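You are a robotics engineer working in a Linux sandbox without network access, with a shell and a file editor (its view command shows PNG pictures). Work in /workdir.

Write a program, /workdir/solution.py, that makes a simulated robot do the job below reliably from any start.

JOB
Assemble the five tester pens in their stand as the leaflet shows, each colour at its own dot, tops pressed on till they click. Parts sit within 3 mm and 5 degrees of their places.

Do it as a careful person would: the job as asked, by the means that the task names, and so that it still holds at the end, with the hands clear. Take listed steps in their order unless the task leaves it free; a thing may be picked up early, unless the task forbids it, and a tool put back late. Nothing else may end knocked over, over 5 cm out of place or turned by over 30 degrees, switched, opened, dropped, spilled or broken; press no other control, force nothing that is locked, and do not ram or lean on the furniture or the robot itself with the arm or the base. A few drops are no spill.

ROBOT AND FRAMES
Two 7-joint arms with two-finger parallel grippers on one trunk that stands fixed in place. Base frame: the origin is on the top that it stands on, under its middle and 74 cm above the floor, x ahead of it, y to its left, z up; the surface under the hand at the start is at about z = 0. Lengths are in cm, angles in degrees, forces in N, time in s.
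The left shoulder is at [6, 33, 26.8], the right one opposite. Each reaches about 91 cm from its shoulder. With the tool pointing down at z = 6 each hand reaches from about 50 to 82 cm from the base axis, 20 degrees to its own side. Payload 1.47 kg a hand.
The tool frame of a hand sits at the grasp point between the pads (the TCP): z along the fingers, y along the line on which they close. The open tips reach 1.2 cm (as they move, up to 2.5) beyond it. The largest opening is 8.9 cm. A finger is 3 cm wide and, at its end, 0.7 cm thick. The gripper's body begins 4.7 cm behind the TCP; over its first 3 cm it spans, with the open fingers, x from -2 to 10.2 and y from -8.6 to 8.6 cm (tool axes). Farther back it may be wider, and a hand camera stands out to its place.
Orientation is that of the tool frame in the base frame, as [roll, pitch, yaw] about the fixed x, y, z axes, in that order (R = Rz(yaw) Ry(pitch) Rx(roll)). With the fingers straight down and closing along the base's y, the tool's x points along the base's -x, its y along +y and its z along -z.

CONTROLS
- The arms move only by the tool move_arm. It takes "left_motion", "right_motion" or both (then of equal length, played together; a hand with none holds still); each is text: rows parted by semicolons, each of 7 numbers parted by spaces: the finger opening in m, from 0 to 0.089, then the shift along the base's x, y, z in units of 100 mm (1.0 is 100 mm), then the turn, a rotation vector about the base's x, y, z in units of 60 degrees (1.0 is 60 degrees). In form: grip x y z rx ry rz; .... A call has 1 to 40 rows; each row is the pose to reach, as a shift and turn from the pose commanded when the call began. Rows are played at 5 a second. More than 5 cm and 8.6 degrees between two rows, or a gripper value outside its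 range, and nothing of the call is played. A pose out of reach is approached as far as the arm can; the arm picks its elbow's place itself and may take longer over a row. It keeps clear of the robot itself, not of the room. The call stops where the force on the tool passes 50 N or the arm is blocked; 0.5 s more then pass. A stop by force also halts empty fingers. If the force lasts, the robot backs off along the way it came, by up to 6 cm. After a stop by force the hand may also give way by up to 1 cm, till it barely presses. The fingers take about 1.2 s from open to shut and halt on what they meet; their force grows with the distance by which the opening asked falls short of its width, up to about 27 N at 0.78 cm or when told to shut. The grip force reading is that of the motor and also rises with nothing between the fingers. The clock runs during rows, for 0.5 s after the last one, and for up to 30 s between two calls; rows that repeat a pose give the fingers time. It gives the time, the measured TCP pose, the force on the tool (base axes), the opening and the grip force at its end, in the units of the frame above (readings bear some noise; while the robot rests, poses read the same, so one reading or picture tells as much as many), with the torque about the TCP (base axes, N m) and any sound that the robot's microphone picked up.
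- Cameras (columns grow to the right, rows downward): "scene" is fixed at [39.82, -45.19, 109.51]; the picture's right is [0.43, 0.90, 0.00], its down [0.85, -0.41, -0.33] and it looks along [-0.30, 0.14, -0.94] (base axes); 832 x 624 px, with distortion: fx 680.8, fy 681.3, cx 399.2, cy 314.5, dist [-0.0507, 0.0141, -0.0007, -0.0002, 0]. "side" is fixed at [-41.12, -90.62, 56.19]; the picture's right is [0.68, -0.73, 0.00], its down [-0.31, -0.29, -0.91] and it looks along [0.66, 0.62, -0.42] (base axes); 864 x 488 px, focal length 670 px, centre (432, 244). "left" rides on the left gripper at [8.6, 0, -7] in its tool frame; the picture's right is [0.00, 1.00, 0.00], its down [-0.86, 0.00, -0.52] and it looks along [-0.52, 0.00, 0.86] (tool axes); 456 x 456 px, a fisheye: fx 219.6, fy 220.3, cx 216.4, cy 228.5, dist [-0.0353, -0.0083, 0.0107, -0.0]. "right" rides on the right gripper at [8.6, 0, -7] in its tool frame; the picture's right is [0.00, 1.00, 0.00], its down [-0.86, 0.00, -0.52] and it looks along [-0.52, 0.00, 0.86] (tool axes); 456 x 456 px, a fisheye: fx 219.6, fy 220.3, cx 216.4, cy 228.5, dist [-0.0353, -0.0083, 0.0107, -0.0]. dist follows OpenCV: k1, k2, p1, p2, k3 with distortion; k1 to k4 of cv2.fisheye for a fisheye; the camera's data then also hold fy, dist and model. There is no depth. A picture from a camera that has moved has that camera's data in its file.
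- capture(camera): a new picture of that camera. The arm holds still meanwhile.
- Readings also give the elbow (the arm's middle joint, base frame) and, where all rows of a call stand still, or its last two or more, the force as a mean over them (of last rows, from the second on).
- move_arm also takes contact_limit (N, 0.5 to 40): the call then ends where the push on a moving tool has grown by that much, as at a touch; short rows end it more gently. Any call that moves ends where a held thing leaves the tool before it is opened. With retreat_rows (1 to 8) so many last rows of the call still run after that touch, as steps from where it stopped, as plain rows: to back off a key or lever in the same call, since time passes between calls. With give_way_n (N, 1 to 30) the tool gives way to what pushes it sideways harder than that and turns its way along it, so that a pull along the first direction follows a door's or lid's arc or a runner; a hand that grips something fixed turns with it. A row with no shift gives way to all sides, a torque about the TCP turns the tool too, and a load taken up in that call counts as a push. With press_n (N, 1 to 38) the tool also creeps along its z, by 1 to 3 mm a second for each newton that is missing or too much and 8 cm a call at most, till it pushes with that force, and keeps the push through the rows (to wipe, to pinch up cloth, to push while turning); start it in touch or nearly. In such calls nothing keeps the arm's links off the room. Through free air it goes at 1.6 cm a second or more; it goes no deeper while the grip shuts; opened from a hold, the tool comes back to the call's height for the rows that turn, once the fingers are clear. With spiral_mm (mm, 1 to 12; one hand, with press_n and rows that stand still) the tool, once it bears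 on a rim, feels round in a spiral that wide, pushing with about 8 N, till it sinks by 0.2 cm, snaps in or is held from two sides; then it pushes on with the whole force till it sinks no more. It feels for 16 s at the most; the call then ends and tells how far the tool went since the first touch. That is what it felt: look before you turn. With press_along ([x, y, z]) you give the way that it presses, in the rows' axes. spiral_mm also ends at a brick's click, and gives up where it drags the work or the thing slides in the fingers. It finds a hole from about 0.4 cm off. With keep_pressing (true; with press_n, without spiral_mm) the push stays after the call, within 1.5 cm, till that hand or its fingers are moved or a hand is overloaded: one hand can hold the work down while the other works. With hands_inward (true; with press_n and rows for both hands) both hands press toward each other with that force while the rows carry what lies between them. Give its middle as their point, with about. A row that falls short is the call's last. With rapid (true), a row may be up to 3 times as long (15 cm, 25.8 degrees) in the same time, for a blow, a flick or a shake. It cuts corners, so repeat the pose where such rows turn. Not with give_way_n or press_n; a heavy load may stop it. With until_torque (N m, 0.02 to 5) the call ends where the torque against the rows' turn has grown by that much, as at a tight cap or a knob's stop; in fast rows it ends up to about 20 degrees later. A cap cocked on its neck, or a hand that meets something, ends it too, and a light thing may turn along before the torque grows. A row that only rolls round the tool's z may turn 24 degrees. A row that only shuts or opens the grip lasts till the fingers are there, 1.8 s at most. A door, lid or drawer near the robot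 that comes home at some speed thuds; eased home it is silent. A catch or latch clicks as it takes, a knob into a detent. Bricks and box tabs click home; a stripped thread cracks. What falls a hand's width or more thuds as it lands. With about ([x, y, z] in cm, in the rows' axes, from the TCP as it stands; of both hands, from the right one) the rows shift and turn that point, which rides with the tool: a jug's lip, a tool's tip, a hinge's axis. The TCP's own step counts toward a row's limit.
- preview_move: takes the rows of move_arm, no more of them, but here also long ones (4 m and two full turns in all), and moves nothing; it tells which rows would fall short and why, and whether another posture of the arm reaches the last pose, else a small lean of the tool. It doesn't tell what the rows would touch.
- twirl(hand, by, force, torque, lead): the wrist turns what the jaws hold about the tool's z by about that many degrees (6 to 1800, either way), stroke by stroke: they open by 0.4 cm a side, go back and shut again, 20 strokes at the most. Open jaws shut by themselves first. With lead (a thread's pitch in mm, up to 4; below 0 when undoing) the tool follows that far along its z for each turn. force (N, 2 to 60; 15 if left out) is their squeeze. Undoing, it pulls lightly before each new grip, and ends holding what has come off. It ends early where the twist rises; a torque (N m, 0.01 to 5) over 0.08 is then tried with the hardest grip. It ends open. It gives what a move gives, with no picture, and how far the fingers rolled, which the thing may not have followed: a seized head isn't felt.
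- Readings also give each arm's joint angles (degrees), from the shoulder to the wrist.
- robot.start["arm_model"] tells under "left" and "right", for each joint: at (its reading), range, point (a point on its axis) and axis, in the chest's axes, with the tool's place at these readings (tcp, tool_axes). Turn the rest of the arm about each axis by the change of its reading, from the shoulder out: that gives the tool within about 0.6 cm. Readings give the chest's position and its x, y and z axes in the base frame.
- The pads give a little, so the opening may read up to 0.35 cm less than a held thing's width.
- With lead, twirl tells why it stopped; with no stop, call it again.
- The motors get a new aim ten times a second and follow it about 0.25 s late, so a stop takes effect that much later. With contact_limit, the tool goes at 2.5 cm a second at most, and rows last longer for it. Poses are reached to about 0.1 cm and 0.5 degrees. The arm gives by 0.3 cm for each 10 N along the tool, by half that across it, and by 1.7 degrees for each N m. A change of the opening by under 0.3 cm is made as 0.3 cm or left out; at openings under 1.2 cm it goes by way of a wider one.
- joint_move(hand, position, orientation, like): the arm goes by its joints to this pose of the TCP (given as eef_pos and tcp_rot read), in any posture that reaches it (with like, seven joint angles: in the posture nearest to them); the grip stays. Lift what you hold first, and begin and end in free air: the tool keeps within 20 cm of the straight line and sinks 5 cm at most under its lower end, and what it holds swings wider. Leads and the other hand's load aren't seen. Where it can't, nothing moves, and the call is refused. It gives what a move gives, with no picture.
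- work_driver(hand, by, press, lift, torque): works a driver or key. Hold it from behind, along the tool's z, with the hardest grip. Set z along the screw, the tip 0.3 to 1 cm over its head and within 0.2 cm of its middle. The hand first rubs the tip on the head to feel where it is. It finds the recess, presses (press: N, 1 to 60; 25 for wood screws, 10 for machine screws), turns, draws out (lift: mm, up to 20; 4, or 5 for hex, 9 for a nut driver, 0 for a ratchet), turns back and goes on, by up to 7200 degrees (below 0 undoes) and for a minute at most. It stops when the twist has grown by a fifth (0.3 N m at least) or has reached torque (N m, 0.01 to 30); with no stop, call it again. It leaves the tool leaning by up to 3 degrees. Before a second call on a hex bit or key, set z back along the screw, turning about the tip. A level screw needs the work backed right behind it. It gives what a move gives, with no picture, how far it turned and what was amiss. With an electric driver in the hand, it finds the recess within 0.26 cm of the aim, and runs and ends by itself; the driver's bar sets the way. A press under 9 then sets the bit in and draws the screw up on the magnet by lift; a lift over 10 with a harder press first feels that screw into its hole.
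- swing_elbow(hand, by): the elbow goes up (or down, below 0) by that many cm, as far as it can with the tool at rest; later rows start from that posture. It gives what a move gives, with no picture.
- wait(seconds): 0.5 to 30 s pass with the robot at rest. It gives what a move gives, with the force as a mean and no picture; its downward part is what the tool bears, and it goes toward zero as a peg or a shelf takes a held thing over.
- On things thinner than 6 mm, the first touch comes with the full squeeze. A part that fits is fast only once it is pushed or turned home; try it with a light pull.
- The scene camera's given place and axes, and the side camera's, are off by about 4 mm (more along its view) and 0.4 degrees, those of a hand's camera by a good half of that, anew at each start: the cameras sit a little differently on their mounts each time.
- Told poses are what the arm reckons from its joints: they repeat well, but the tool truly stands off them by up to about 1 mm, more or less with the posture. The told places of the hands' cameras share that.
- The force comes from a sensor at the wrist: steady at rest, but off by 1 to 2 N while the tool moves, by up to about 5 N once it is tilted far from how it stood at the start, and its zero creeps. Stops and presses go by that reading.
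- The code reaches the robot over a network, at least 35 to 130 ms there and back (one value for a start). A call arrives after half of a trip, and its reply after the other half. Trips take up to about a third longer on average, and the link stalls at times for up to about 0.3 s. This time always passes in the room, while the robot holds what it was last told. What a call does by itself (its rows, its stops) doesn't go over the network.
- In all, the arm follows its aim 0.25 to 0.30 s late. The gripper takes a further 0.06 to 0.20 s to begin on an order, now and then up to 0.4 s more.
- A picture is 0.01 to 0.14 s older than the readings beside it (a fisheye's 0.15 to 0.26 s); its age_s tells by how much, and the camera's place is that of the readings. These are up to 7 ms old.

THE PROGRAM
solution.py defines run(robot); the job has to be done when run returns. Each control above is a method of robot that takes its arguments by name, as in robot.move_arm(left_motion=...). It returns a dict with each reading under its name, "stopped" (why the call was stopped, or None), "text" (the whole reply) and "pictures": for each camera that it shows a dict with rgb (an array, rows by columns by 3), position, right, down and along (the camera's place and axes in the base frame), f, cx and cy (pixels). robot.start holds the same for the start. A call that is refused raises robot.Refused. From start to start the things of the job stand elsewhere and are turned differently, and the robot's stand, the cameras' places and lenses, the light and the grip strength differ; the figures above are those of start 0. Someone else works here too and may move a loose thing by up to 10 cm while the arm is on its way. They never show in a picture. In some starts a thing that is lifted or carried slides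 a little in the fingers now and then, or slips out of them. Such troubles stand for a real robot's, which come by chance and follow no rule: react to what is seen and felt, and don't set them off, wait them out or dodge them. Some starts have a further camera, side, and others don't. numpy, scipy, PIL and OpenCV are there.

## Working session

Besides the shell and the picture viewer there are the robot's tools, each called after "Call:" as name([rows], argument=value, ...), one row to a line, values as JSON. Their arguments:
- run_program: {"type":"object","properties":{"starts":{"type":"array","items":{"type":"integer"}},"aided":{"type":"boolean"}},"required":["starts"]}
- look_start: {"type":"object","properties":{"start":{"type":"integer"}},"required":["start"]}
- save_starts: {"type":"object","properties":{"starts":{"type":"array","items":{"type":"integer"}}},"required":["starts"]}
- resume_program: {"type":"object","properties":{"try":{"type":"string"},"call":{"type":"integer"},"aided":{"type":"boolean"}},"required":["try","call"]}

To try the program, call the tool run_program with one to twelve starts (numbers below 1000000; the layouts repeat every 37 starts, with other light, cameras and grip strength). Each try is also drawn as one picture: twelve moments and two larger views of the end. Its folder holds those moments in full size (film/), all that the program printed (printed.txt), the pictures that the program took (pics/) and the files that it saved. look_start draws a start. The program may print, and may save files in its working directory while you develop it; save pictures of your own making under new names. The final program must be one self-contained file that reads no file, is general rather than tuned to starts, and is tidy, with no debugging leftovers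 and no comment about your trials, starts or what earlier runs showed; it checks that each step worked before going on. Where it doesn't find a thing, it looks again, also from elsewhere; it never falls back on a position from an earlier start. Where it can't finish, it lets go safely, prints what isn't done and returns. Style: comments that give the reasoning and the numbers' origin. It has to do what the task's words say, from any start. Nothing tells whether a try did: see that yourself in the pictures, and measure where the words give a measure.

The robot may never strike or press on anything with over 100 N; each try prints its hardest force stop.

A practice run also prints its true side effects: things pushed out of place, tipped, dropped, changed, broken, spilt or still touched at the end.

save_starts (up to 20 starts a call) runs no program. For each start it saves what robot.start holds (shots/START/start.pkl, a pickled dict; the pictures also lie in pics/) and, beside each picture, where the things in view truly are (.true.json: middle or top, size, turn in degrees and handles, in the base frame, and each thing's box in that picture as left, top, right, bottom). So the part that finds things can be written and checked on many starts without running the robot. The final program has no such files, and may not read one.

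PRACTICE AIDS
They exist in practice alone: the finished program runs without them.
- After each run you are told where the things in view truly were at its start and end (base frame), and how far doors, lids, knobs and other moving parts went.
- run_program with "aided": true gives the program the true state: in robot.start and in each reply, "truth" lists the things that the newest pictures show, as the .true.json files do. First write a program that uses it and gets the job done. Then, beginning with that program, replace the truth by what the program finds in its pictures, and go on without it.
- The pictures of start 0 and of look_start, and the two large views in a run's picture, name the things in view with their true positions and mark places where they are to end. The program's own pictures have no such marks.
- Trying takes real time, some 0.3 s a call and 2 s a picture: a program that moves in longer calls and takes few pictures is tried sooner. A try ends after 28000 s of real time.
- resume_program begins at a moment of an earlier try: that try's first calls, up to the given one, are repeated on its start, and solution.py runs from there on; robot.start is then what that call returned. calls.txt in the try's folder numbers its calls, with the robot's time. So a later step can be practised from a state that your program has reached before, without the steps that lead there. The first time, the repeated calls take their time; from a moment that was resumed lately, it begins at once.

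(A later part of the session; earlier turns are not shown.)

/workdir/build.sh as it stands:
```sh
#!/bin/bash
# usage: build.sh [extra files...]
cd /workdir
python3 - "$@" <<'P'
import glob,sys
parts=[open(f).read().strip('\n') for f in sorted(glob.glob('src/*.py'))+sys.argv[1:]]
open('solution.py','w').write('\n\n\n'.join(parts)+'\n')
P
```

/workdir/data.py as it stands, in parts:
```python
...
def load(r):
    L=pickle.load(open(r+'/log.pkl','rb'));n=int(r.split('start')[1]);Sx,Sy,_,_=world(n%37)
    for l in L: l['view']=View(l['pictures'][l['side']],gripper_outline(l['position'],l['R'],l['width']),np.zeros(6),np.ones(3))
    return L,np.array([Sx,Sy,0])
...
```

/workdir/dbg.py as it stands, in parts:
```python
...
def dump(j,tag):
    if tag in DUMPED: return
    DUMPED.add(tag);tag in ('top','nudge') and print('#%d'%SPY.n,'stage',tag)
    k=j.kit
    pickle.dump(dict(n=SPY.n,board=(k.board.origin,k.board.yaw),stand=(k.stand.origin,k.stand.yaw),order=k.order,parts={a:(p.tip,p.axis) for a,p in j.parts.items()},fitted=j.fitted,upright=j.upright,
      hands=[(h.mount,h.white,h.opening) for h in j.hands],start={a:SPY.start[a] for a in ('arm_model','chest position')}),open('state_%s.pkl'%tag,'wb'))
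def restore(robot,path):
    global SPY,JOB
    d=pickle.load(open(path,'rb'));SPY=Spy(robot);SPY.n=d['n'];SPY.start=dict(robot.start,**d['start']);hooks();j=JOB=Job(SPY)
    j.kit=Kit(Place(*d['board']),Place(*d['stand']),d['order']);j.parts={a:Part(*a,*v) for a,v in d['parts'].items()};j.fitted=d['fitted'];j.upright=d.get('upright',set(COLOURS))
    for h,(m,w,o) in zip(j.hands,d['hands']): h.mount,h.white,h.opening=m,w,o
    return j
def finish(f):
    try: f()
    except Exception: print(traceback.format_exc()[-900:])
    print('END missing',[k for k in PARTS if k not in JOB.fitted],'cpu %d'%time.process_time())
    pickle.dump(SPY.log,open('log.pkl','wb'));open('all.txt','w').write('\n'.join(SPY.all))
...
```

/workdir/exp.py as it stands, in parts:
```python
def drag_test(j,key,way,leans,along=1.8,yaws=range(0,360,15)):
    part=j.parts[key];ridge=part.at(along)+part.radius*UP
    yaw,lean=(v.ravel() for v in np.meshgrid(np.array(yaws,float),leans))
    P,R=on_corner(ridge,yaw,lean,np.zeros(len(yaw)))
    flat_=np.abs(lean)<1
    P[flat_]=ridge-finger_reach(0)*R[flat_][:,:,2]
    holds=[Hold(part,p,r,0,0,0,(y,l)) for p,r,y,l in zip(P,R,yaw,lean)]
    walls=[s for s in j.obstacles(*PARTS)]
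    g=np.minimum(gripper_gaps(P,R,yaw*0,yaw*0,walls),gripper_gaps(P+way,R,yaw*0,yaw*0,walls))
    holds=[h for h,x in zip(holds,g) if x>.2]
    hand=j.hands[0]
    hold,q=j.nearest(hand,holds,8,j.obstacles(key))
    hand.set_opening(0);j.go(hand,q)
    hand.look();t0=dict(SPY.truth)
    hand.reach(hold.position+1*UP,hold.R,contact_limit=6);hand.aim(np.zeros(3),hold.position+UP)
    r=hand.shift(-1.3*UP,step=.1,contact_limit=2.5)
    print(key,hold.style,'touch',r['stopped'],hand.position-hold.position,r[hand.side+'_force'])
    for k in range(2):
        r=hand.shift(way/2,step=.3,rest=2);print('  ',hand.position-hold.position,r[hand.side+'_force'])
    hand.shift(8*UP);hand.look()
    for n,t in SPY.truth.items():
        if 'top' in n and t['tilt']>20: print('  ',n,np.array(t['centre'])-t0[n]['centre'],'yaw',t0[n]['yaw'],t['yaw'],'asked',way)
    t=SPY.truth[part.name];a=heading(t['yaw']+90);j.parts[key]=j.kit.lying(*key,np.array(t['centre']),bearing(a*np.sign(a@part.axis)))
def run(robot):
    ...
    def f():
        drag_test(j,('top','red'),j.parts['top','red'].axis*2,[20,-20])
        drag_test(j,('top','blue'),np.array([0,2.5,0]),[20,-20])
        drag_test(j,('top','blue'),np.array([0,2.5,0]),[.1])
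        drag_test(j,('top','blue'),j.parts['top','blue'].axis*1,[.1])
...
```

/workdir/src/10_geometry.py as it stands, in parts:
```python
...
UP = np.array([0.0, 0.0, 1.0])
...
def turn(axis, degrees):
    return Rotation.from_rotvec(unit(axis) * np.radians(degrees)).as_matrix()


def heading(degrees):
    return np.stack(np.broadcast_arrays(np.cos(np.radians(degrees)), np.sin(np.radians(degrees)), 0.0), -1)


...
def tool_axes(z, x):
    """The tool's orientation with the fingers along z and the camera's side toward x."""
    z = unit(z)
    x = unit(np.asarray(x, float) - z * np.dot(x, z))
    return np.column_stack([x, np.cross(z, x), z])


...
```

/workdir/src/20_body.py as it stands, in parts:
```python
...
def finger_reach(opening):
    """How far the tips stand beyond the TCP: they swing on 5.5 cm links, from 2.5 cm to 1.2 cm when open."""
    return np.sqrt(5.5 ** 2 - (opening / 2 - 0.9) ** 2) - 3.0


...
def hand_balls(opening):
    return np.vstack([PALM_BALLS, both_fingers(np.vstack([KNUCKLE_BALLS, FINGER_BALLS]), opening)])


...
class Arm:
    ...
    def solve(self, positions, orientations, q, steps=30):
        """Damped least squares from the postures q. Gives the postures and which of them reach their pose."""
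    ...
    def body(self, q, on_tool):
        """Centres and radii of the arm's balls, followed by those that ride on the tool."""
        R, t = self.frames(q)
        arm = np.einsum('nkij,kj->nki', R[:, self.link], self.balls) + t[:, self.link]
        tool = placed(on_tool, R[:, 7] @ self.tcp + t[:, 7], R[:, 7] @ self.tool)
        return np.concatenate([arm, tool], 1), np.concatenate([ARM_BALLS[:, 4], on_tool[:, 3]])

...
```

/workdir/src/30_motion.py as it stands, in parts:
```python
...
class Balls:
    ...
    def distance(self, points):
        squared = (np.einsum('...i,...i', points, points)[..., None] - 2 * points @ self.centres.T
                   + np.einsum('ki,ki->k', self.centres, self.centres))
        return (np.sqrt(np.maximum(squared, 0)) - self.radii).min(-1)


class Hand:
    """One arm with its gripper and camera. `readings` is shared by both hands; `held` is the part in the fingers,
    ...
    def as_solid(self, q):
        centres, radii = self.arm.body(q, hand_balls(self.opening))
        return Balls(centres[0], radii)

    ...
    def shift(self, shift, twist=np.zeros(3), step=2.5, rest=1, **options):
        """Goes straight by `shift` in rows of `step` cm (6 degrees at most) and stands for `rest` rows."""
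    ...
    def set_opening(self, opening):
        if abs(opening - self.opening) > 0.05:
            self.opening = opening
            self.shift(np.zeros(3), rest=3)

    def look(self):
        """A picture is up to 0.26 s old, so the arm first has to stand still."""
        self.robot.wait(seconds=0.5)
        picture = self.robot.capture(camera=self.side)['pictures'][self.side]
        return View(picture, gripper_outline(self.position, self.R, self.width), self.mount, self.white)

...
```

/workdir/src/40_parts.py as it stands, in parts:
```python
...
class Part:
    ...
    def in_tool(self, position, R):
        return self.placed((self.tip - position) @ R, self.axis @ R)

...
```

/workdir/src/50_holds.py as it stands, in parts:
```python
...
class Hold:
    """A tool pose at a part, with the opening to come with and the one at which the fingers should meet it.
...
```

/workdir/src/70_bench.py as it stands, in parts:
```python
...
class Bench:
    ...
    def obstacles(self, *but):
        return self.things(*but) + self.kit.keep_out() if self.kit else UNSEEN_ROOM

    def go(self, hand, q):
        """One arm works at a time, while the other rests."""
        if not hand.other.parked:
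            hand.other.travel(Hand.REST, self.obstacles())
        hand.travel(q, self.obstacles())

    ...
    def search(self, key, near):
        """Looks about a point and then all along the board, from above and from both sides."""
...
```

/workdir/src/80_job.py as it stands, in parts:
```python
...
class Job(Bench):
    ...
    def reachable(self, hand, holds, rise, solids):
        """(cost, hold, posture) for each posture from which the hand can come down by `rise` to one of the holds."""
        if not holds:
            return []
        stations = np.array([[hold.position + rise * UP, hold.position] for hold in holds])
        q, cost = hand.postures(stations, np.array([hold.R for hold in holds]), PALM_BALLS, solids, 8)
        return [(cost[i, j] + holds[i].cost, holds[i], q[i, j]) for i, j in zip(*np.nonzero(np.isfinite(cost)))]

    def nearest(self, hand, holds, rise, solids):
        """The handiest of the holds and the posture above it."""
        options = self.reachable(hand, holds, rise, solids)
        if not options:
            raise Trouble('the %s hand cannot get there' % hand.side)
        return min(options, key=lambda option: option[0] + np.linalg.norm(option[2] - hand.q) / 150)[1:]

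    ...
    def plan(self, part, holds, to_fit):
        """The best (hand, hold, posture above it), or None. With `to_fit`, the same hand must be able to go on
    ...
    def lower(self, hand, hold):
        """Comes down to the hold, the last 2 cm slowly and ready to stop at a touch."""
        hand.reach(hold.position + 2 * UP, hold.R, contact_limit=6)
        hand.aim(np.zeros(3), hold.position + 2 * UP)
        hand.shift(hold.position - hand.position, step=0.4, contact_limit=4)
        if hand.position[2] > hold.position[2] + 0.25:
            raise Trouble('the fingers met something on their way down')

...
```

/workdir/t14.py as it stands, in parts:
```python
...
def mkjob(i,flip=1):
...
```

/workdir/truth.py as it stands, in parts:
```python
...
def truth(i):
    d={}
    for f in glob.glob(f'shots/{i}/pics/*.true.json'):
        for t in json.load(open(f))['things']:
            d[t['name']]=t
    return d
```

```bash
cd /workdir && python3 - <<'E'
s=open('exp.py').read()
s=s.replace("""    hand=j.hands[0]
    hold,q=j.nearest(hand,holds,8,j.obstacles(key))
""","""    print(len(holds),'holds',g.max())
    _,hand,hold,q=min(((c+np.linalg.norm(q-h.q)/150,h,o,q) for h in j.hands for c,o,q in j.reachable(h,holds,8,j.obstacles(key))),key=lambda o:o[0])
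""").replace("axis*2,[20,-20]","axis*2,[10,-10,20,-20,30,-30]")
open('exp.py','w').write(s)
E
./build.sh dbg.py exp.py
```

```text
(no output)
```

Call:
resume_program(try="024_start49", call=482, aided=true)

```text
start 49: the program ran to its end; ended at 756 s after 0 calls; force stops 0; side effects: none; picture: runs/028_start49/film.png
truly, at the start (base frame, cm): black pen barrel middle [26.9, 12.4, 2.7], turned -90.0 degrees; bare black refill middle [30.5, -31.3, 6.6], turned -90.0 degrees; blue pen barrel middle [26.9, 25.0, 2.7], turned -90.0 degrees; bare blue refill middle [30.5, -43.8, 6.6], turned -90.0 degrees; red pen barrel middle [26.9, 16.6, 2.7], turned -90.0 degrees; bare red refill middle [30.5, -35.4, 6.6], turned -90.0 degrees; green pen barrel middle [26.9, 8.2, 2.7], turned -90.0 degrees; bare green refill middle [30.5, -27.1, 6.6], turned -90.0 degrees; orange pen barrel middle [26.9, 20.8, 2.7], turned -90.0 degrees; bare orange refill middle [30.5, -39.6, 6.6], turned -90.0 degrees; black pen top middle [25.7, -33.8, 1.5], turned -29.0 degrees; blue pen top middle [27.1, -41.7, 1.5], turned 133.0 degrees; red pen top middle [27.6, -44.1, 1.5], turned 146.0 degrees; green pen top middle [22.6, -27.1, 3.5], turned -90.0 degrees; orange pen top middle [19.4, -31.9, 1.5], turned -36.0 degrees; sign post middle [14.8, -81.7, 7.0], turned -90.0 degrees
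truly, at the end (base frame, cm): black pen barrel middle [26.6, -1.0, 7.4], turned -87.0 degrees; blue pen barrel middle [26.6, -5.2, 7.4], turned -99.0 degrees; red pen barrel middle [26.4, -9.6, 7.4], turned -112.0 degrees; bare red refill middle [24.5, -13.0, 6.2], turned -46.0 degrees; green pen barrel middle [26.6, -13.7, 7.4], turned -115.0 degrees; bare green refill middle [26.6, -13.7, 6.9], turned -58.0 degrees; orange pen barrel middle [26.6, -17.9, 7.4], turned -135.0 degrees; black pen top middle [26.6, -1.0, 14.3], turned 41.0 degrees; blue pen top middle [27.1, -41.7, 1.5], turned 133.0 degrees; red pen top middle [27.6, -44.1, 1.5], turned 146.0 degrees; green pen top middle [26.6, -13.7, 14.3], turned -76.0 degrees; orange pen top middle [26.6, -17.9, 14.3], turned 152.0 degrees; pen tester stand middle [25.8, -9.5, 3.4], turned -90.0 degrees; pen parts board middle [26.8, -9.5, 2.6], turned -90.0 degrees; tester pen leaflet middle [50.7, -21.4, 13.3], turned -90.0 degrees
0 holds 0.15278390072417558
Traceback (most recent call last):
  File "solution.py", line 1772, in finish
    try: f()
         ~^^
  File "solution.py", line 1809, in f
    drag_test(j,('top','red'),j.parts['top','red'].axis*2,[10,-10,20,-20,30,-30])
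    ~~~~~~~~~^^^^^^^^^^^^^^^^^^^^^^^^^^^^^^^^^^^^^^^^^^^^^^^^^^^^^^^^^^^^^^^^^^^^
  File "solution.py", line 1794, in drag_test
    _,hand,hold,q=min(((c+np.linalg.norm(q-h.q)/150,h,o,q) for h in j.hands for c,o,q in j.reachable(h,holds,8,j.obstacles(key))),key=lambda o:o[0])
                  ~~~^^^^^^^^^^^^^^^^^^^^^^^^^^^^^^^^^^^^^^^^^^^^^^^^^^^^^^^^^^^^^^^^^^^^^^^^^^^^^^^^^^^^^^^^^^^^^^^^^^^^^^^^^^^^^^^^^^^^^^^^^^^^^^^
ValueError: min() iterable argument is empty

END missing [('top', 'blue'), ('top', 'red')] cpu 0
```

```bash
cd /workdir && sed -i 's/axis\*2,\[10,-10,20,-20,30,-30\])/axis*2,[10,-10,20,-20,30,-30],2.4)/' exp.py && ./build.sh dbg.py exp.py
```

```text
(no output)
```

Call:
resume_program(try="024_start49", call=482, aided=true)

```text
start 49: the program ran to its end; ended at 834 s after 42 calls; force stops 0; side effects: none; picture: runs/029_start49/film.png
truly, at the start (base frame, cm): black pen barrel middle [26.9, 12.4, 2.7], turned -90.0 degrees; bare black refill middle [30.5, -31.3, 6.6], turned -90.0 degrees; blue pen barrel middle [26.9, 25.0, 2.7], turned -90.0 degrees; bare blue refill middle [30.5, -43.8, 6.6], turned -90.0 degrees; red pen barrel middle [26.9, 16.6, 2.7], turned -90.0 degrees; bare red refill middle [30.5, -35.4, 6.6], turned -90.0 degrees; green pen barrel middle [26.9, 8.2, 2.7], turned -90.0 degrees; bare green refill middle [30.5, -27.1, 6.6], turned -90.0 degrees; orange pen barrel middle [26.9, 20.8, 2.7], turned -90.0 degrees; bare orange refill middle [30.5, -39.6, 6.6], turned -90.0 degrees; black pen top middle [25.7, -33.8, 1.5], turned -29.0 degrees; blue pen top middle [27.1, -41.7, 1.5], turned 133.0 degrees; red pen top middle [27.6, -44.1, 1.5], turned 146.0 degrees; green pen top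 middle [22.6, -27.1, 3.5], turned -90.0 degrees; orange pen top middle [19.4, -31.9, 1.5], turned -36.0 degrees; sign post middle [14.8, -81.7, 7.0], turned -90.0 degrees
truly, at the end (base frame, cm): black pen barrel middle [26.6, -1.0, 7.4], turned -87.0 degrees; blue pen barrel middle [26.6, -5.2, 7.4], turned -99.0 degrees; red pen barrel middle [26.4, -9.6, 7.4], turned -112.0 degrees; bare red refill middle [24.5, -13.0, 6.2], turned -46.0 degrees; green pen barrel middle [26.6, -13.7, 7.4], turned -115.0 degrees; bare green refill middle [26.6, -13.7, 6.9], turned -58.0 degrees; orange pen barrel middle [26.6, -17.9, 7.4], turned -135.0 degrees; black pen top middle [26.6, -1.0, 14.3], turned 41.0 degrees; blue pen top middle [26.7, -41.3, 1.5], turned 129.0 degrees; red pen top middle [27.6, -44.1, 1.5], turned 147.0 degrees; green pen top middle [26.6, -13.7, 14.3], turned -76.0 degrees; orange pen top middle [26.6, -17.9, 14.3], turned 152.0 degrees; pen parts board middle [26.8, -9.5, 2.6], turned -90.0 degrees; practice cloth middle [21.0, -63.8, 1.5], its own corners [[12.3, -57.1, 2.0], [10.3, -70.6, 0.2], [28.8, -69.4, 1.2], [30.8, -59.1, 0.1]], 31% lying open; tester pen leaflet middle [50.7, -21.4, 13.3], turned -90.0 degrees; pen tester stand middle [25.8, -9.5, 3.4], turned -90.0 degrees
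5 holds 0.38979189793772157
  #492 LEANS red barrel [-0.17 -0.13 -0.05] tilt 5
('top', 'red') (np.float64(15.0), np.int64(-10)) touch stopped in row 13 (right hand): the force on the tool changed by as much as was asked; the commanded pose now lies on the row's line, as far along as the tool got [ 0.04 -0.04 -0.08] [-0.1, -0.2, 1.9]
   [-0.5  -0.85 -0.1 ] [-0.1, 0.3, 1.0]
   [-1.04 -1.66 -0.13] [-0.3, 0.4, 0.7]
   blue top [0. 0. 0.] yaw 133.0 133.0 asked [-1.06 -1.7   0.  ]
   red top [0. 0. 0.] yaw 146.0 147.0 asked [-1.06 -1.7   0.  ]
7 holds 0.6619452205834744
('top', 'blue') (np.float64(270.0), np.int64(20)) touch stopped in row 14 (right hand): the force on the tool changed by as much as was asked; the commanded pose now lies on the row's line, as far along as the tool got [ 0.05 -0.05 -0.09] [-0.3, 0.3, 1.4]
   [ 0.02  1.17 -0.13] [-0.3, 0.2, 0.4]
   [ 0.08  2.4  -0.08] [-0.2, 0.1, 0.6]
   blue top [-0.2  0.2  0. ] yaw 133.0 130.0 asked [0.  2.5 0. ]
   red top [0. 0. 0.] yaw 147.0 147.0 asked [0.  2.5 0. ]
4 holds 0.48190741621824085
('top', 'blue') (np.float64(270.0), np.float64(0.1)) touch stopped in row 13 (right hand): the force on the tool changed by as much as was asked; the commanded pose now lies on the row's line, as far along as the tool got [ 0.03 -0.02 -0.11] [-0.3, 0.3, 0.6]
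   [-0.02  1.19 -0.07] [-0.6, 0.1, 0.5]
   [-0.02  2.5  -0.1 ] [-0.1, 0.1, 0.3]
   blue top [-0.2  0.2  0. ] yaw 130.0 129.0 asked [0.  2.5 0. ]
   red top [0. 0. 0.] yaw 147.0 147.0 asked [0.  2.5 0. ]
0 holds -0.09436480376263567
Traceback (most recent call last):
  File "solution.py", line 1772, in finish
    try: f()
         ~^^
  File "solution.py", line 1812, in f
    drag_test(j,('top','blue'),j.parts['top','blue'].axis*1,[.1])
    ~~~~~~~~~^^^^^^^^^^^^^^^^^^^^^^^^^^^^^^^^^^^^^^^^^^^^^^^^^^^^
  File "solution.py", line 1794, in drag_test
    _,hand,hold,q=min(((c+np.linalg.norm(q-h.q)/150,h,o,q) for h in j.hands for c,o,q in j.reachable(h,holds,8,j.obstacles(key))),key=lambda o:o[0])
                  ~~~^^^^^^^^^^^^^^^^^^^^^^^^^^^^^^^^^^^^^^^^^^^^^^^^^^^^^^^^^^^^^^^^^^^^^^^^^^^^^^^^^^^^^^^^^^^^^^^^^^^^^^^^^^^^^^^^^^^^^^^^^^^^^^^
ValueError: min() iterable argument is empty

END missing [('top', 'blue'), ('top', 'red')] cpu 9
```

```bash
cd /workdir && python3 - <<'E'
s=open('exp.py').read()
s=s.replace("""    for k in range(2):
        r=hand.shift(way/2,step=.3,rest=2);""","""    for k in range(2):
        r=hand.shift(way/2,step=.2,rest=2,press_n=4,press_along=[0,0,-1]);""").replace("axis*1,[.1])","axis*-1,[.1,10,-10])")
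open('exp.py','w').write(s)
E
./build.sh dbg.py exp.py
```

```text
(no output)
```

Call:
resume_program(try="024_start49", call=482, aided=true)

```text
start 49: the program ran to its end; ended at 832 s after 39 calls; force stops 0; side effects: none; picture: runs/030_start49/film.png
truly, at the start (base frame, cm): black pen barrel middle [26.9, 12.4, 2.7], turned -90.0 degrees; bare black refill middle [30.5, -31.3, 6.6], turned -90.0 degrees; blue pen barrel middle [26.9, 25.0, 2.7], turned -90.0 degrees; bare blue refill middle [30.5, -43.8, 6.6], turned -90.0 degrees; red pen barrel middle [26.9, 16.6, 2.7], turned -90.0 degrees; bare red refill middle [30.5, -35.4, 6.6], turned -90.0 degrees; green pen barrel middle [26.9, 8.2, 2.7], turned -90.0 degrees; bare green refill middle [30.5, -27.1, 6.6], turned -90.0 degrees; orange pen barrel middle [26.9, 20.8, 2.7], turned -90.0 degrees; bare orange refill middle [30.5, -39.6, 6.6], turned -90.0 degrees; black pen top middle [25.7, -33.8, 1.5], turned -29.0 degrees; blue pen top middle [27.1, -41.7, 1.5], turned 133.0 degrees; red pen top middle [27.6, -44.1, 1.5], turned 146.0 degrees; green pen top middle [22.6, -27.1, 3.5], turned -90.0 degrees; orange pen top middle [19.4, -31.9, 1.5], turned -36.0 degrees; sign post middle [14.8, -81.7, 7.0], turned -90.0 degrees
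truly, at the end (base frame, cm): black pen barrel middle [26.6, -1.0, 7.4], turned -87.0 degrees; blue pen barrel middle [26.6, -5.2, 7.4], turned -99.0 degrees; red pen barrel middle [26.4, -9.5, 7.4], turned -112.0 degrees; bare red refill middle [24.5, -13.0, 6.2], turned -46.0 degrees; green pen barrel middle [26.6, -13.7, 7.4], turned -115.0 degrees; bare green refill middle [26.6, -13.7, 6.9], turned -58.0 degrees; orange pen barrel middle [26.6, -17.9, 7.4], turned -135.0 degrees; black pen top middle [26.6, -1.0, 14.3], turned 41.0 degrees; blue pen top middle [25.8, -40.5, 1.5], turned 130.0 degrees; red pen top middle [27.6, -44.0, 1.5], turned 151.0 degrees; green pen top middle [26.6, -13.7, 14.3], turned -76.0 degrees; orange pen top middle [26.6, -17.9, 14.3], turned 152.0 degrees; pen parts board middle [26.8, -9.5, 2.6], turned -90.0 degrees; practice cloth middle [21.0, -63.8, 1.5], its own corners [[12.3, -57.1, 2.0], [10.3, -70.6, 0.2], [28.8, -69.4, 1.2], [30.8, -59.1, 0.1]], 31% lying open; tester pen leaflet middle [50.7, -21.4, 13.3], turned -90.0 degrees; pen tester stand middle [25.8, -9.5, 3.4], turned -90.0 degrees
5 holds 0.38979189793772157
  #492 LEANS red barrel [-0.17 -0.13 -0.05] tilt 5
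('top', 'red') (np.float64(15.0), np.int64(-10)) touch stopped in row 14 (right hand): the force on the tool changed by as much as was asked; the commanded pose now lies on the row's line, as far along as the tool got [ 0.07 -0.02 -0.09] [-0.2, 0.2, 1.7]
   [-0.39 -0.85 -0.18] [0.8, 2.3, 4.4]
   [-1.01 -1.75 -0.44] [-0.1, 0.2, 0.8]
   blue top [0. 0. 0.] yaw 133.0 133.0 asked [-1.06 -1.7   0.  ]
   red top [0.  0.1 0. ] yaw 146.0 151.0 asked [-1.06 -1.7   0.  ]
7 holds 0.6619452205834744
('top', 'blue') (np.float64(270.0), np.int64(20)) touch stopped in row 14 (right hand): the force on the tool changed by as much as was asked; the commanded pose now lies on the row's line, as far along as the tool got [ 0.06 -0.02 -0.09] [-0.6, 0.5, 1.4]
   [ 0.07  1.17 -0.17] [-0.1, 0.3, 4.0]
   [ 0.07  2.48 -0.84] [-0.1, 0.3, 0.7]
   blue top [-0.4  0.3  0. ] yaw 133.0 131.0 asked [0.  2.5 0. ]
   red top [0. 0. 0.] yaw 151.0 151.0 asked [0.  2.5 0. ]
12 holds 0.6820126230282408
('top', 'blue') (np.float64(285.0), np.float64(0.1)) touch stopped in row 14 (right hand): the force on the tool changed by as much as was asked; the commanded pose now lies on the row's line, as far along as the tool got [ 0.04  0.03 -0.11] [-0.4, 0.2, 1.1]
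   [-0.04  1.19 -0.04] [-2.0, -1.6, 5.1]
   [ 0.02  2.51 -0.1 ] [-0.1, 0.3, 3.6]
   blue top [-0.9  0.9  0. ] yaw 131.0 130.0 asked [0.  2.5 0. ]
   red top [0. 0. 0.] yaw 151.0 151.0 asked [0.  2.5 0. ]
0 holds 0.19424732413188806
Traceback (most recent call last):
  File "solution.py", line 1772, in finish
    try: f()
         ~^^
  File "solution.py", line 1812, in f
    drag_test(j,('top','blue'),j.parts['top','blue'].axis*-1,[.1,10,-10])
    ~~~~~~~~~^^^^^^^^^^^^^^^^^^^^^^^^^^^^^^^^^^^^^^^^^^^^^^^^^^^^^^^^^^^^
  File "solution.py", line 1794, in drag_test
    _,hand,hold,q=min(((c+np.linalg.norm(q-h.q)/150,h,o,q) for h in j.hands for c,o,q in j.reachable(h,holds,8,j.obstacles(key))),key=lambda o:o[0])
                  ~~~^^^^^^^^^^^^^^^^^^^^^^^^^^^^^^^^^^^^^^^^^^^^^^^^^^^^^^^^^^^^^^^^^^^^^^^^^^^^^^^^^^^^^^^^^^^^^^^^^^^^^^^^^^^^^^^^^^^^^^^^^^^^^^^
ValueError: min() iterable argument is empty

END missing [('top', 'blue'), ('top', 'red')] cpu 9
```

```bash
cd /workdir && cat runs/026_start79/printed.txt | cut -c1-330 | head -60; echo; cat runs/026_start81/printed.txt | cut -c1-400 | head -40
```

```text
  #61 other posture [  14.    2.   24.  133.   18.   71. -152.] [  28.    2.   10.  132.   19.   71. -152.]
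  #103 other posture [  36.   -2.   -4.  137.   17.   72. -156.] [  55.   -2.  -22.  137.   16.   71. -156.]
  #106 other posture [  38.   -2.   -5.  137.   17.   72. -156.] [  55.   -2.  -22.  137.   16.   71. -155.]
  #149 other posture [  38.   -0.   14.  129.  -24.   69. -119.] [  24.   -0.   28.  129.  -24.   69. -120.]
  #159 other posture [ 62.   0.   7. 126. -83.  40. -71.] [ 49.   0.  20. 126. -83.  39. -71.]
  #301 LOST refill orange
  #336 search ('refill', 'orange')
  #367 LOST refill orange
  #367 search ('refill', 'orange')
#422 stage top
#432 take top black r [ 5.  -0.1] cost 0.8 op 2.8 [-0.24  0.11 -0.08] tilt 90
  grip 1.24
#451 take top black r [22.   2.8 -1. ] cost 0.5 op 2.3 [-0.07 -0.02 -0.08] tilt 90
Trying again: no free way for the right arm
  #468 move r [26.63, -3.78, 21.7] F [-0.5, -0.4, -0.9] w 4.35 [] 0.61*
#475 take top red r [ 9.  -0.1] cost 1.6 op 4.3 [ 0.09 -0.02 -0.08] tilt 90
  grip 3.59
Trying again: there is no place to lay the red top down
  #479 move r [32.03, -52.97, 11.44] F [-0.3, -0.2, -0.9] w 3.59 [] 0.61*
#493 take top green r [ 9. 18.] cost 2.2 op 2.0 [-0.05  0.16 -0.08] tilt 90
Trying again: the fingers met something on their way down
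  #495 move r [19.19, -29.35, 5.3] F [-0.4, -0.5, -0.6] w 2.08 [] 0.61*
#504 take top orange r [  0. -32.] cost 4.2 op 4.4 [-0.04  0.02 -0.08] tilt 90
  grip 3.59
Trying again: there is no place to lay the orange top down
  #508 move r [19.85, -36.69, 11.92] F [-0.3, -0.2, -1.1] w 3.59 [] 0.61*
#518 take top blue r [  0. -25.] cost 3.6 op 4.4 [ 0.01  0.05 -0.08] tilt 90
  grip 2.83
Trying again: there is no place to lay the blue top down
  #522 move r [19.58, -45.51, 11.84] F [-0.5, 0.0, -0.9] w 2.83 [] 0.61*
#533 take top red r [2.  0.1] cost 2.0 op 4.3 [ 0.07 -0.03 -0.08] tilt 90
  grip 2.83
#549 take top red r [30.   2.5 -1. ] cost 3.3 op 2.3 [-0.04 -0.02 -0.08] tilt 90
#580 take top green l [ 9. 10.] cost 1.9 op 2.0 [ 0.03  0.14 -0.08] tilt 90
Trying again: the fingers met something on their way down
  #584 move l [18.98, -29.17, 5.41] F [0.0, 0.5, 0.4] w 2.0 [] 0.60*
#594 take top orange r [  0. -32.] cost 4.4 op 4.4 [-0.08 -0.01 -0.08] tilt 90
  grip 3.59
Trying again: there is no place to lay the orange top down
  #598 move r [19.76, -36.68, 11.84] F [-0.4, -0.6, -1.4] w 3.59 [] 0.60*
  #600 other posture [-56. -42.  49. 162.  19.  81. 149.] [-54. -47.  41. 155.  14.  94. 147.]
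  #600 join r [19.91, -36.65, 18.17] F [-0.7, -0.4, -2.5] w 0.0 ['stopped (right hand): the held thing left the tool; the commanded pose is now the measured one']
 line 1713, in f
    r=old(self,*a,**k)
  File "solution.py", line 1673, in assemble
    self.recover()
    ~~~~~~~~~~~~^^
  File "solution.py", line 1713, in f
    r=old(self,*a,**k)
  File "solution.py", line 1654, in recover
    self.put_back(hand)
    ~~~~~~~~~~~~~^^^^^^
  File "solution.py", line 1642, in put_back
    self.go(hand, q)
    ~~~~~~~^^^^^^^^^
  File "solution.py", line 1218, in go
    hand.travel(q, self.obstacles())
    ~~~~~~~~~~~^^^^^^^^^^^^^^^^^^^^^
  File "solution.py", line 391, in travel
    if all(self.joint_step(q) for q in legs):

  #106 LEANS blue barrel [-0.09  0.04 -0.01] tilt 3
  #250 straight blue barrel [ 0.11 -0.16 -0.01] tilt 0
  #250 LOST refill green
  #269 LOST refill orange
  #308 search ('refill', 'green')
  #332 search ('refill', 'orange')
  #358 LOST refill orange
  #358 search ('refill', 'orange')
#392 stage top
Trying again: the left hand was stopped short
  #422 move l [17.5, -27.12, 12.33] F [-0.5, -0.2, -0.1] w 2.16 [] 0.65*
  #427 joint_move REFUSED [  60.   35.   25.   87.  -16.   62. -136.] [  58.   35.   28.   87.  -18.   62. -150.] [7.14 7.12]
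  #428 joint_move REFUSED [  60.   35.   25.   87.  -16.   62. -136.] [  58.   35.   28.   87.  -18.   62. -150.] [7.14 7.12]
  #430 joint_move REFUSED [  58.   34.   24.   90.  -16.   58. -137.] [  58.   35.   28.   87.  -18.   62. -150.] [7.35 7.12]
  #432 joint_move REFUSED [  57.   36.   24.   88.  -15.   62. -138.] [  58.   35.   28.   87.  -18.   62. -150.] [7.23 7.12]
  #434 joint_move REFUSED [  56.   36.   24.   90.  -20.   60. -144.] [  58.   35.   28.   87.  -18.   62. -150.] [7.4  7.12]
Trying again: the left arm did not arrive
  #433 join l [23.0, -24.89, 10.5] F [-0.5, -0.1, 0.3] w 2.16 [] 0.65*
Trying again: the left hand was stopped short
  #439 move l [17.57, -27.16, 12.48] F [-0.5, 0.2, 0.0] w 2.16 [] 0.65*
  #444 joint_move REFUSED [  58.   35.   28.   87.  -17.   62. -136.] [  56.   36.   30.   87.  -20.   62. -149.] [7.13 7.1 ]
  #445 joint_move REFUSED [  58.   35.   28.   87.  -17.   62. -136.] [  56.   36.   30.   87.  -20.   62. -149.] [7.13 7.1 ]
  #447 joint_move REFUSED [  54.   36.   29.   85.  -18.   59. -144.] [  56.   36.   30.   87.  -20.   62. -149.] [6.97 7.1 ]
  #449 joint_move REFUSED [  55.   36.   29.   85.  -19.   60. -146.] [  56.   36.   30.   87.  -20.   62. -149.] [6.96 7.1 ]
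  #451 joint_move REFUSED [  54.   36.   29.   86.  -20.   65. -149.] [  56.   36.   30.   87.  -20.   62. -149.] [7.04 7.1 ]
Trying again: the left arm did not arrive
  #450 join l [20.69, -25.67, 14.09] F [-0.6, 0.0, 0.4] w 2.16 [] 0.65*
  #453 joint_move REFUSED [  54.   33.   30.   81.  -18.   73. -150.] [  56.   36.   31.   87.  -20.   62. -149.] [6.51 7.09]
  #454 joint_move REFUSED [  54.   33.   30.   81.  -18.   73. -150.] [  56.   36.   31.   87.  -20.   62. -149.] [6.51 7.09]
  #456 joint_move REFUSED [  55.   32.   31.   82.  -22.   68. -153.] [  56.   36.   31.   87.  -20.   62. -149.] [6.65 7.09]
  #458 joint_move REFUSED [  54.   33.   32.   83.  -19.   67. -150.] [  56.   36.   31.   87.  -20.   62. -149.] [6.68 7.09]
  #460 joint_move REFUSED [  54.   36.   30.   86.  -21.   62. -150.] [  56.   36.   31.   87.  -20.   62. -149.] [7.02 7.09]
Trying again: the left arm did not arrive
  #459 join l [20.34, -27.42, 14.24] F [-0.5, 0.2, 0.1] w 2.16 [] 0.65*
  #462 joint_move REFUSED [  54.   33.   32.   81.  -19.   70. -151.] [  56.   36.   30.   87.  -19.   62. -149.] [6.51 7.1 ]
  #463 joint_move REFUSED [  54.   33.   32.   81.  -19.   70. -151.] [  56.   36.   30.   87.  -19.   62. -149.] [6.51 7.1 ]
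  #465 joint_move REFUSED [  57.   34.   28.   83.  -20.   62. -148.] [  56.   36.   30.   87.  -19.   62. -149.] [6.8 7.1]
  #467 joint_move REFUSED [  56.   35.   29.   86.  -19.   63. -148.] [  56.   36.   30.   87.  -19.   62. -149.] [7.01 7.1 ]
  #469 joint_move REFUSED [  54.   35.   27.   88.  -21.   63. -149.] [  56.   36.   30.   87.  -19.   62. -149.] [7.2 7.1]
Trying again: the left arm did not arrive
```

```bash
cd /workdir && cat > exp.py <<'E'
def run(robot):
    j=restore(robot,'/workdir/runs/024_start49/state_nudge.pkl')
    def f():
        out=[]
        for hand in j.hands:
            for yaw in range(0,360,45):
                R0=tool_axes(-UP,heading(yaw))
                try: hold,q=j.nearest(hand,[Hold(None,np.array([28,-33,16.]),R0,0,0,0)],5,j.obstacles())
                except Trouble: continue
                j.go(hand,q)
                for tilt in (0,20):
                  for z in (3.5,11.5):
                    R=turn([0,1,0],tilt)@R0;tw=Rotation.from_matrix(R@hand.R.T).as_rotvec(degrees=True)
                    xs=np.arange(28,8.4,-.5)
                    rows='; '.join(' '.join('%.4f'%v for v in [hand.opening/100,*((np.array([x,-33,z])-hand.position)/10),*(tw/60)]) for x in xs)
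                    t=[l for l in robot.preview_move(**{hand.side+'_motion':rows})['text'].split('\n') if not l.startswith(('left_','right_','chest','time','head'))]
                    out.append((hand.side,yaw,tilt,z,hand.q,hand.opening,t))
        pickle.dump(out,open('prev.pkl','wb'))
        print(out[0],out[-1])
    finish(f)
E
./build.sh dbg.py exp.py
```

```text
(no output)
```

Call:
resume_program(try="024_start49", call=482)

```text
start 49: the program ran to its end; ended at 786 s after 45 calls; force stops 0; side effects: none; picture: runs/031_start49/film.png
truly, at the start (base frame, cm): black pen barrel middle [26.9, 12.4, 2.7], turned -90.0 degrees; bare black refill middle [30.5, -31.3, 6.6], turned -90.0 degrees; blue pen barrel middle [26.9, 25.0, 2.7], turned -90.0 degrees; bare blue refill middle [30.5, -43.8, 6.6], turned -90.0 degrees; red pen barrel middle [26.9, 16.6, 2.7], turned -90.0 degrees; bare red refill middle [30.5, -35.4, 6.6], turned -90.0 degrees; green pen barrel middle [26.9, 8.2, 2.7], turned -90.0 degrees; bare green refill middle [30.5, -27.1, 6.6], turned -90.0 degrees; orange pen barrel middle [26.9, 20.8, 2.7], turned -90.0 degrees; bare orange refill middle [30.5, -39.6, 6.6], turned -90.0 degrees; black pen top middle [25.7, -33.8, 1.5], turned -29.0 degrees; blue pen top middle [27.1, -41.7, 1.5], turned 133.0 degrees; red pen top middle [27.6, -44.1, 1.5], turned 146.0 degrees; green pen top middle [22.6, -27.1, 3.5], turned -90.0 degrees; orange pen top middle [19.4, -31.9, 1.5], turned -36.0 degrees; sign post middle [14.8, -81.7, 7.0], turned -90.0 degrees
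truly, at the end (base frame, cm): black pen barrel middle [26.6, -1.0, 7.4], turned -87.0 degrees; bare black refill middle [26.7, -1.1, 6.9], turned -33.0 degrees; blue pen barrel middle [26.6, -5.2, 7.4], turned -99.0 degrees; bare blue refill middle [26.7, -5.2, 6.9], turned -24.0 degrees; red pen barrel middle [26.4, -9.6, 7.4], turned -112.0 degrees; bare red refill middle [24.5, -13.0, 6.2], turned -46.0 degrees; green pen barrel middle [26.6, -13.7, 7.4], turned -115.0 degrees; bare green refill middle [26.6, -13.7, 6.9], turned -58.0 degrees; orange pen barrel middle [26.6, -17.9, 7.4], turned -135.0 degrees; bare orange refill middle [26.6, -17.9, 6.9], turned -33.0 degrees; black pen top middle [26.6, -1.0, 14.3], turned 41.0 degrees; blue pen top middle [27.1, -41.7, 1.5], turned 133.0 degrees; red pen top middle [27.6, -44.1, 1.5], turned 146.0 degrees; green pen top middle [26.6, -13.7, 14.3], turned -76.0 degrees; orange pen top middle [26.6, -17.9, 14.3], turned 152.0 degrees; pen parts board middle [26.8, -9.5, 2.6], turned -90.0 degrees
('right', 0, 0, 3.5, array([ 23.2, -57.3, -19. , 160.6, -16.4,  75.7,  16.7]), 1.4, ['right hand would fall short: row 12, 13, 14, 15, 16, 17, 18, 19, 20, 21, 22, 23, 24, 25, 26, 27, 28, 29, 30, 31, 32, 33, 34, 35, 36, 37, 38, 39, 40 (row 12: joint 4 at its end (1 is at the shoulder); short by 0.7 cm and 0.0 degrees; no clear posture reaches the last pose from here)']) ('right', 315, 20, 11.5, array([-36.1, -61.7,  28.6, 159.6,  25.3,  80. ,  18.5]), 1.4, ["right hand would fall short: row 26, 27, 28, 29, 30, 31, 32, 33, 34, 35, 36, 37, 38, 39, 40 (row 26: the arm would meet the robot's body; short by 0.6 cm and 0.0 degrees; no clear posture reaches the last pose from here)"])
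END missing [('top', 'blue'), ('top', 'red')] cpu 0
```

```bash
cd /workdir && cat > t21.py <<'E'
from t14 import *
import re
job=mkjob(12)
def pairs(hand,q,opening):
    c,r=hand.arm.body(q,hand_balls(opening));c=c[0]
    link=np.concatenate([hand.arm.link,np.full(len(r)-len(hand.arm.link),8)])
    i,j=np.nonzero((link[:,None]<=2)&(link>=5)|(link[:,None]<=4)&(link==8))
    d=np.linalg.norm(c[i]-c[j],axis=1)-r[i]-r[j];k=d.argmin()
    o=hand.other.as_solid(Hand.REST).distance(c)-r
    return 'own %.1f (ball %d link %d - ball %d link %d) other %.1f ball %d'%(d[k],i[k],link[i[k]],j[k],link[j[k]],o.min(),o.argmin())
if __name__=='__main__':
  for side,yaw,tilt,z,q,op,t in pickle.load(open(sys.argv[1],'rb')):
    hand=job.hands[side=='right'];m=re.search(r'\(row (\d+): ([^;]*);',t[0])
    if not m: print(side,yaw,tilt,z,t);continue
    x=28-.5*(int(m[1])-1);R=turn([0,1,0],tilt)@tool_axes(-UP,heading(yaw))
    for xx in np.linspace(28,x+.5,6): q,ok=hand.arm.solve(np.array([[xx,-33,z]]),R[None],q)
    print(side[0],yaw,tilt,z,'x',x+.5,m[2][:22],ok[0],q[0].round(),pairs(hand,q,op))
E
python3 t21.py runs/031_start49/prev.pkl; python3 - <<'E'
exec(open('/workdir/t21.py').read().split("if __name__")[0])
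print(pairs(job.hands[0],np.array([[60,35,25,87,-16,62,-136.]]),2.16),pairs(job.hands[0],np.array([[58,35,28,87,-18,62,-150.]]),2.16))
print(job.hands[0].arm.low,job.hands[0].arm.high)
E
```

```text
r 0 0 3.5 x 23.0 joint 4 at its end (1  False [ 17. -52. -42. 181. -47.  47.  24.] own 0.5 (ball 4 link 1 - ball 24 link 6) other 41.2 ball 6
r 0 0 11.5 x 18.5 the arm would meet the False [ 16. -98. -23. 181. -23.  93.  18.] own 0.6 (ball 4 link 1 - ball 34 link 8) other 41.1 ball 6
r 0 20 3.5 x 16.0 the arm would meet the False [ 20. -45. -34. 181. -28.  60.  17.] own 2.0 (ball 4 link 1 - ball 24 link 6) other 41.3 ball 6
r 0 20 11.5 x 15.5 the arm would meet the True [ 19. -65. -22. 177. -16.  87.  16.] own 1.6 (ball 4 link 1 - ball 34 link 8) other 41.3 ball 6
r 45 0 3.5 x 23.0 joint 4 at its end (1  False [ 23. -54. -52. 181. -56.  51. -16.] own -0.4 (ball 4 link 1 - ball 24 link 6) other 41.5 ball 6
r 45 0 11.5 x 18.5 joint 2, 4 at its end  False [  21. -100.  -30.  181.  -30.   96.  -21.] own 1.2 (ball 4 link 1 - ball 35 link 8) other 41.4 ball 6
r 45 20 3.5 x 16.5 the arm would meet the False [ 28. -46. -46. 181. -36.  62. -22.] own 1.0 (ball 4 link 1 - ball 24 link 6) other 41.8 ball 6
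r 45 20 11.5 x 16.0 the arm would meet the True [ 27. -66. -31. 176. -22.  88. -22.] own 2.2 (ball 4 link 1 - ball 35 link 8) other 41.7 ball 6
r 90 0 3.5 x 23.0 joint 4 at its end (1  False [ 29. -59. -60. 181. -63.  57. -56.] own -1.0 (ball 4 link 1 - ball 24 link 6) other 41.8 ball 6
r 90 0 11.5 x 19.0 the arm would meet the False [ 27. -99. -36. 181. -35.  96. -61.] own 1.4 (ball 4 link 1 - ball 24 link 6) other 41.7 ball 6
r 90 20 3.5 x 18.5 the arm would meet the True [ 41. -44. -58. 177. -42.  63. -60.] own 1.8 (ball 4 link 1 - ball 24 link 6) other 42.8 ball 6
r 90 20 11.5 x 16.5 the arm would meet the True [ 35. -69. -40. 175. -28.  90. -60.] own 1.6 (ball 2 link 0 - ball 51 link 8) other 42.3 ball 6
r 135 0 3.5 x 23.5 joint 4 at its end (1  False [ 36. -63. -68. 181. -70.  62. -97.] own -1.5 (ball 4 link 1 - ball 24 link 6) other 42.3 ball 6
r 135 0 11.5 x 18.5 joint 2, 4 at its end  False [  32. -105.  -40.  181.  -39.  103. -101.] own 1.0 (ball 4 link 1 - ball 24 link 6) other 42.0 ball 6
r 135 20 3.5 x 16.5 the arm would meet the True [  41.  -58.  -65.  180.  -52.   74. -100.] own -0.1 (ball 4 link 1 - ball 24 link 6) other 42.7 ball 6
r 135 20 11.5 x 16.0 the arm would meet the True [ 41. -76. -46. 174. -33.  96. -99.] own 1.6 (ball 3 link 1 - ball 37 link 8) other 42.8 ball 6
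r 180 0 3.5 x 24.0 the arm would meet the False [  31.  -52.  -58.  181.  -60.   50. -146.] own -0.8 (ball 4 link 1 - ball 24 link 6) other 42.0 ball 6
r 180 0 11.5 x 23.5 the arm would meet the True [  31.  -75.  -39.  178.  -39.   77. -150.] own 0.5 (ball 3 link 1 - ball 37 link 8) other 42.0 ball 6
r 180 20 3.5 x 20.5 the arm would meet the True [  47.  -39.  -61.  173.  -40.   59. -151.] own 1.0 (ball 2 link 0 - ball 37 link 8) other 43.3 ball 6
r 180 20 11.5 x 20.0 the arm would meet the True [  41.  -58.  -44.  169.  -30.   83. -150.] own -0.1 (ball 4 link 1 - ball 37 link 8) other 42.8 ball 6
r 225 0 3.5 x 25.0 the arm would meet the True [-33. -46.  57. 181.  58.  46. 101.] own -2.0 (ball 5 link 1 - ball 21 link 5) other 37.7 ball 12
r 225 0 11.5 x 19.5 joint 4, 7 at its end  False [-27. -96.  35. 181.  35.  93. 106.] own 1.5 (ball 8 link 2 - ball 19 link 5) other 35.3 ball 17
r 225 20 3.5 x 16.5 the arm would meet the False [-34. -50.  55. 181.  43.  67. 106.] own -0.9 (ball 7 link 2 - ball 19 link 5) other 36.5 ball 12
r 225 20 11.5 x 16.0 the arm would meet the True [-34. -70.  39. 175.  28.  91. 106.] own 1.5 (ball 3 link 1 - ball 37 link 8) other 33.7 ball 12
r 270 0 3.5 x 23.5 joint 4 at its end (1  False [-23. -50.  48. 181.  52.  46.  62.] own -0.8 (ball 5 link 1 - ball 21 link 5) other 40.1 ball 17
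r 270 0 11.5 x 19.0 the arm would meet the False [-20. -96.  29. 181.  28.  92.  67.] own 1.9 (ball 8 link 2 - ball 19 link 5) other 38.8 ball 17
r 270 20 3.5 x 18.5 the arm would meet the True [-31. -37.  45. 178.  32.  57.  68.] own 1.2 (ball 7 link 2 - ball 19 link 5) other 40.7 ball 7
r 270 20 11.5 x 16.5 the arm would meet the True [-26. -64.  30. 175.  21.  86.  68.] own 1.6 (ball 2 link 0 - ball 41 link 8) other 38.5 ball 12
r 315 0 3.5 x 23.5 joint 4 at its end (1  False [-26. -52.  53. 181.  56.  49.  15.] own -1.6 (ball 5 link 1 - ball 21 link 5) other 38.4 ball 17
r 315 0 11.5 x 18.5 joint 2, 4 at its end  False [ -23. -101.   32.  181.   31.   97.   19.] own 0.4 (ball 6 link 2 - ball 34 link 8) other 36.9 ball 17
r 315 20 3.5 x 16.5 the arm would meet the False [-30. -47.  49. 181.  39.  64.  20.] own -0.2 (ball 7 link 2 - ball 19 link 5) other 38.8 ball 12
r 315 20 11.5 x 16.0 the arm would meet the True [-29. -67.  34. 176.  24.  89.  20.] own 1.4 (ball 6 link 2 - ball 34 link 8) other 36.4 ball 12
own 22.7 (ball 10 link 2 - ball 19 link 5) other 2.1 ball 37 own 22.7 (ball 10 link 2 - ball 19 link 5) other 1.4 ball 51
[-175. -116. -175.   -3. -175.  -95. -175.] [175. 118. 175. 181. 175. 178. 175.]
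```

```bash
cd /workdir && cat > exp.py <<'E'
def show(j,hand):
    hand.look()
    for n,t in SPY.truth.items():
        if 'top' in n and t['centre'][2]<13 : print('  ',n,t['centre'],t['yaw'],t['tilt'])
def run(robot):
    j=restore(robot,'/workdir/runs/026_start102/state_nudge.pkl')
    def f():
        key='top','blue';part=j.parts[key];holds=[]
        for sign in (1,-1):
          for dy in (0,-8,8):
            R=tool_axes(-UP,sign*turn(UP,dy)@np.cross(UP,part.axis))
            for o in np.arange(-1,1.1,.2): holds.append(Hold(part,part.centre+o*R[:,0]+(0.65+finger_reach(2.8))*UP,R,2.8,2.0,abs(o)*.3+abs(dy)/10,(sign,dy)))
        hand,hold,q=j.plan(part,holds,False)
        print(hand.side,hold.cost,hold.style,hold.position-part.centre)
        hand.set_opening(hold.opening);j.go(hand,q);show(j,hand)
        j.lower(hand,hold)
        r=hand.shift(-.6*UP,step=.08,contact_limit=2.5);print(r['stopped'] and 'touch',hand.position-hold.position,r[hand.side+'_force'])
        hand.set_opening(1.1);print('w',hand.width,hand.readings[hand.side+'_force'])
        hand.shift(8*UP);print('w',hand.width);show(j,hand)
        hand.held=part.in_tool(hold.position,hold.R)
        j.go(hand,Hand.REST);print('w',hand.width)
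        j.go(hand,q);print('w',hand.width);show(j,hand)
    finish(f)
E
./build.sh dbg.py exp.py; grep -n "stage nudge" runs/026_start102/printed.txt; sed -n '470,475p' runs/026_start102/calls.txt; grep -c REFUSED runs/026_start102/printed.txt
```

```text
10:#473 stage nudge
470 745.1 s move_arm
471 747.1 s joint_move
472 748.1 s wait
473 748.2 s capture
0
```

Call:
resume_program(try="026_start102", call=473, aided=true)

```text
start 102: the program ran to its end; ended at 779 s after 20 calls; force stops 0; side effects: none; picture: runs/032_start102/film.png
truly, at the start (base frame, cm): black pen barrel middle [21.9, 17.4, 2.7], turned -90.0 degrees; bare black refill middle [25.5, -26.3, 6.6], turned -90.0 degrees; blue pen barrel middle [21.9, 30.0, 2.7], turned -90.0 degrees; bare blue refill middle [25.5, -38.8, 6.6], turned -90.0 degrees; red pen barrel middle [21.9, 21.6, 2.7], turned -90.0 degrees; bare red refill middle [25.5, -30.4, 6.6], turned -90.0 degrees; green pen barrel middle [21.9, 13.2, 2.7], turned -90.0 degrees; bare green refill middle [25.5, -22.1, 6.6], turned -90.0 degrees; orange pen barrel middle [21.9, 25.8, 2.7], turned -90.0 degrees; bare orange refill middle [25.5, -34.6, 6.6], turned -90.0 degrees; black pen top middle [17.6, -30.5, 3.5], turned -90.0 degrees; blue pen top middle [21.2, -32.1, 1.5], turned -5.0 degrees; red pen top middle [20.8, -35.3, 1.5], turned 15.0 degrees; green pen top middle [14.7, -23.1, 1.5], turned -31.0 degrees; orange pen top middle [17.6, -26.3, 3.5], turned -90.0 degrees; tester pen leaflet middle [44.3, -2.4, 13.3], turned -96.0 degrees
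truly, at the end (base frame, cm): black pen barrel middle [21.6, 3.9, 7.4], turned 122.0 degrees; bare black refill middle [21.6, 4.0, 6.9], turned -43.0 degrees; blue pen barrel middle [21.6, -0.4, 7.4], turned 22.0 degrees; bare blue refill middle [21.7, -0.4, 6.9], turned -66.0 degrees; red pen barrel middle [21.7, -4.5, 7.4], turned 5.0 degrees; bare red refill middle [21.6, -4.5, 6.9], turned -80.0 degrees; green pen barrel middle [21.7, -8.6, 7.4], turned -112.0 degrees; bare green refill middle [21.7, -8.6, 6.9], turned -89.0 degrees; orange pen barrel middle [21.6, -12.9, 7.4], turned -112.0 degrees; bare orange refill middle [21.6, -12.9, 6.9], turned -55.0 degrees; black pen top middle [21.6, 3.9, 14.3], turned -105.0 degrees; blue pen top middle [21.3, -31.8, 1.5], turned -5.0 degrees; red pen top middle [20.8, -35.3, 1.5], turned 15.0 degrees; green pen top middle [14.7, -23.1, 1.5], turned -30.0 degrees; orange pen top middle [21.6, -12.9, 14.3], turned -60.0 degrees; pen parts board middle [21.8, -4.5, 2.6], turned -90.0 degrees
left 1.7508889136707333 (-1, 0) [0.   0.   3.13]
   blue top [21.2, -32.1, 1.5] -5.0 90
   red top [20.8, -35.3, 1.5] 15.0 90
   green top [14.7, -23.1, 1.5] -30.0 90
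touch [ 0.01 -0.03 -0.37] [0.0, -0.3, 0.9]
  #482 move l [21.28, -32.1, 4.65] F [0.4, 1.9, 4.1] w 0.96 ['stopped in row 4 (left hand): the held thing left the tool; the commanded pose is now the measured one']
w 0.96 [0.4, 1.9, 4.1]
w 1.13
   blue top [21.3, -31.8, 1.5] -5.0 90
   red top [20.8, -35.3, 1.5] 15.0 90
   green top [14.7, -23.1, 1.5] -30.0 90
w 1.13
w 1.13
  #493 HELD off blue top [-0.11 -0.25  8.12] tilt 90
   blue top [21.3, -31.8, 1.5] -5.0 90
   red top [20.8, -35.3, 1.5] 15.0 90
   green top [14.7, -23.1, 1.5] -30.0 90
END missing [('top', 'blue'), ('top', 'red'), ('top', 'green')] cpu 0
```

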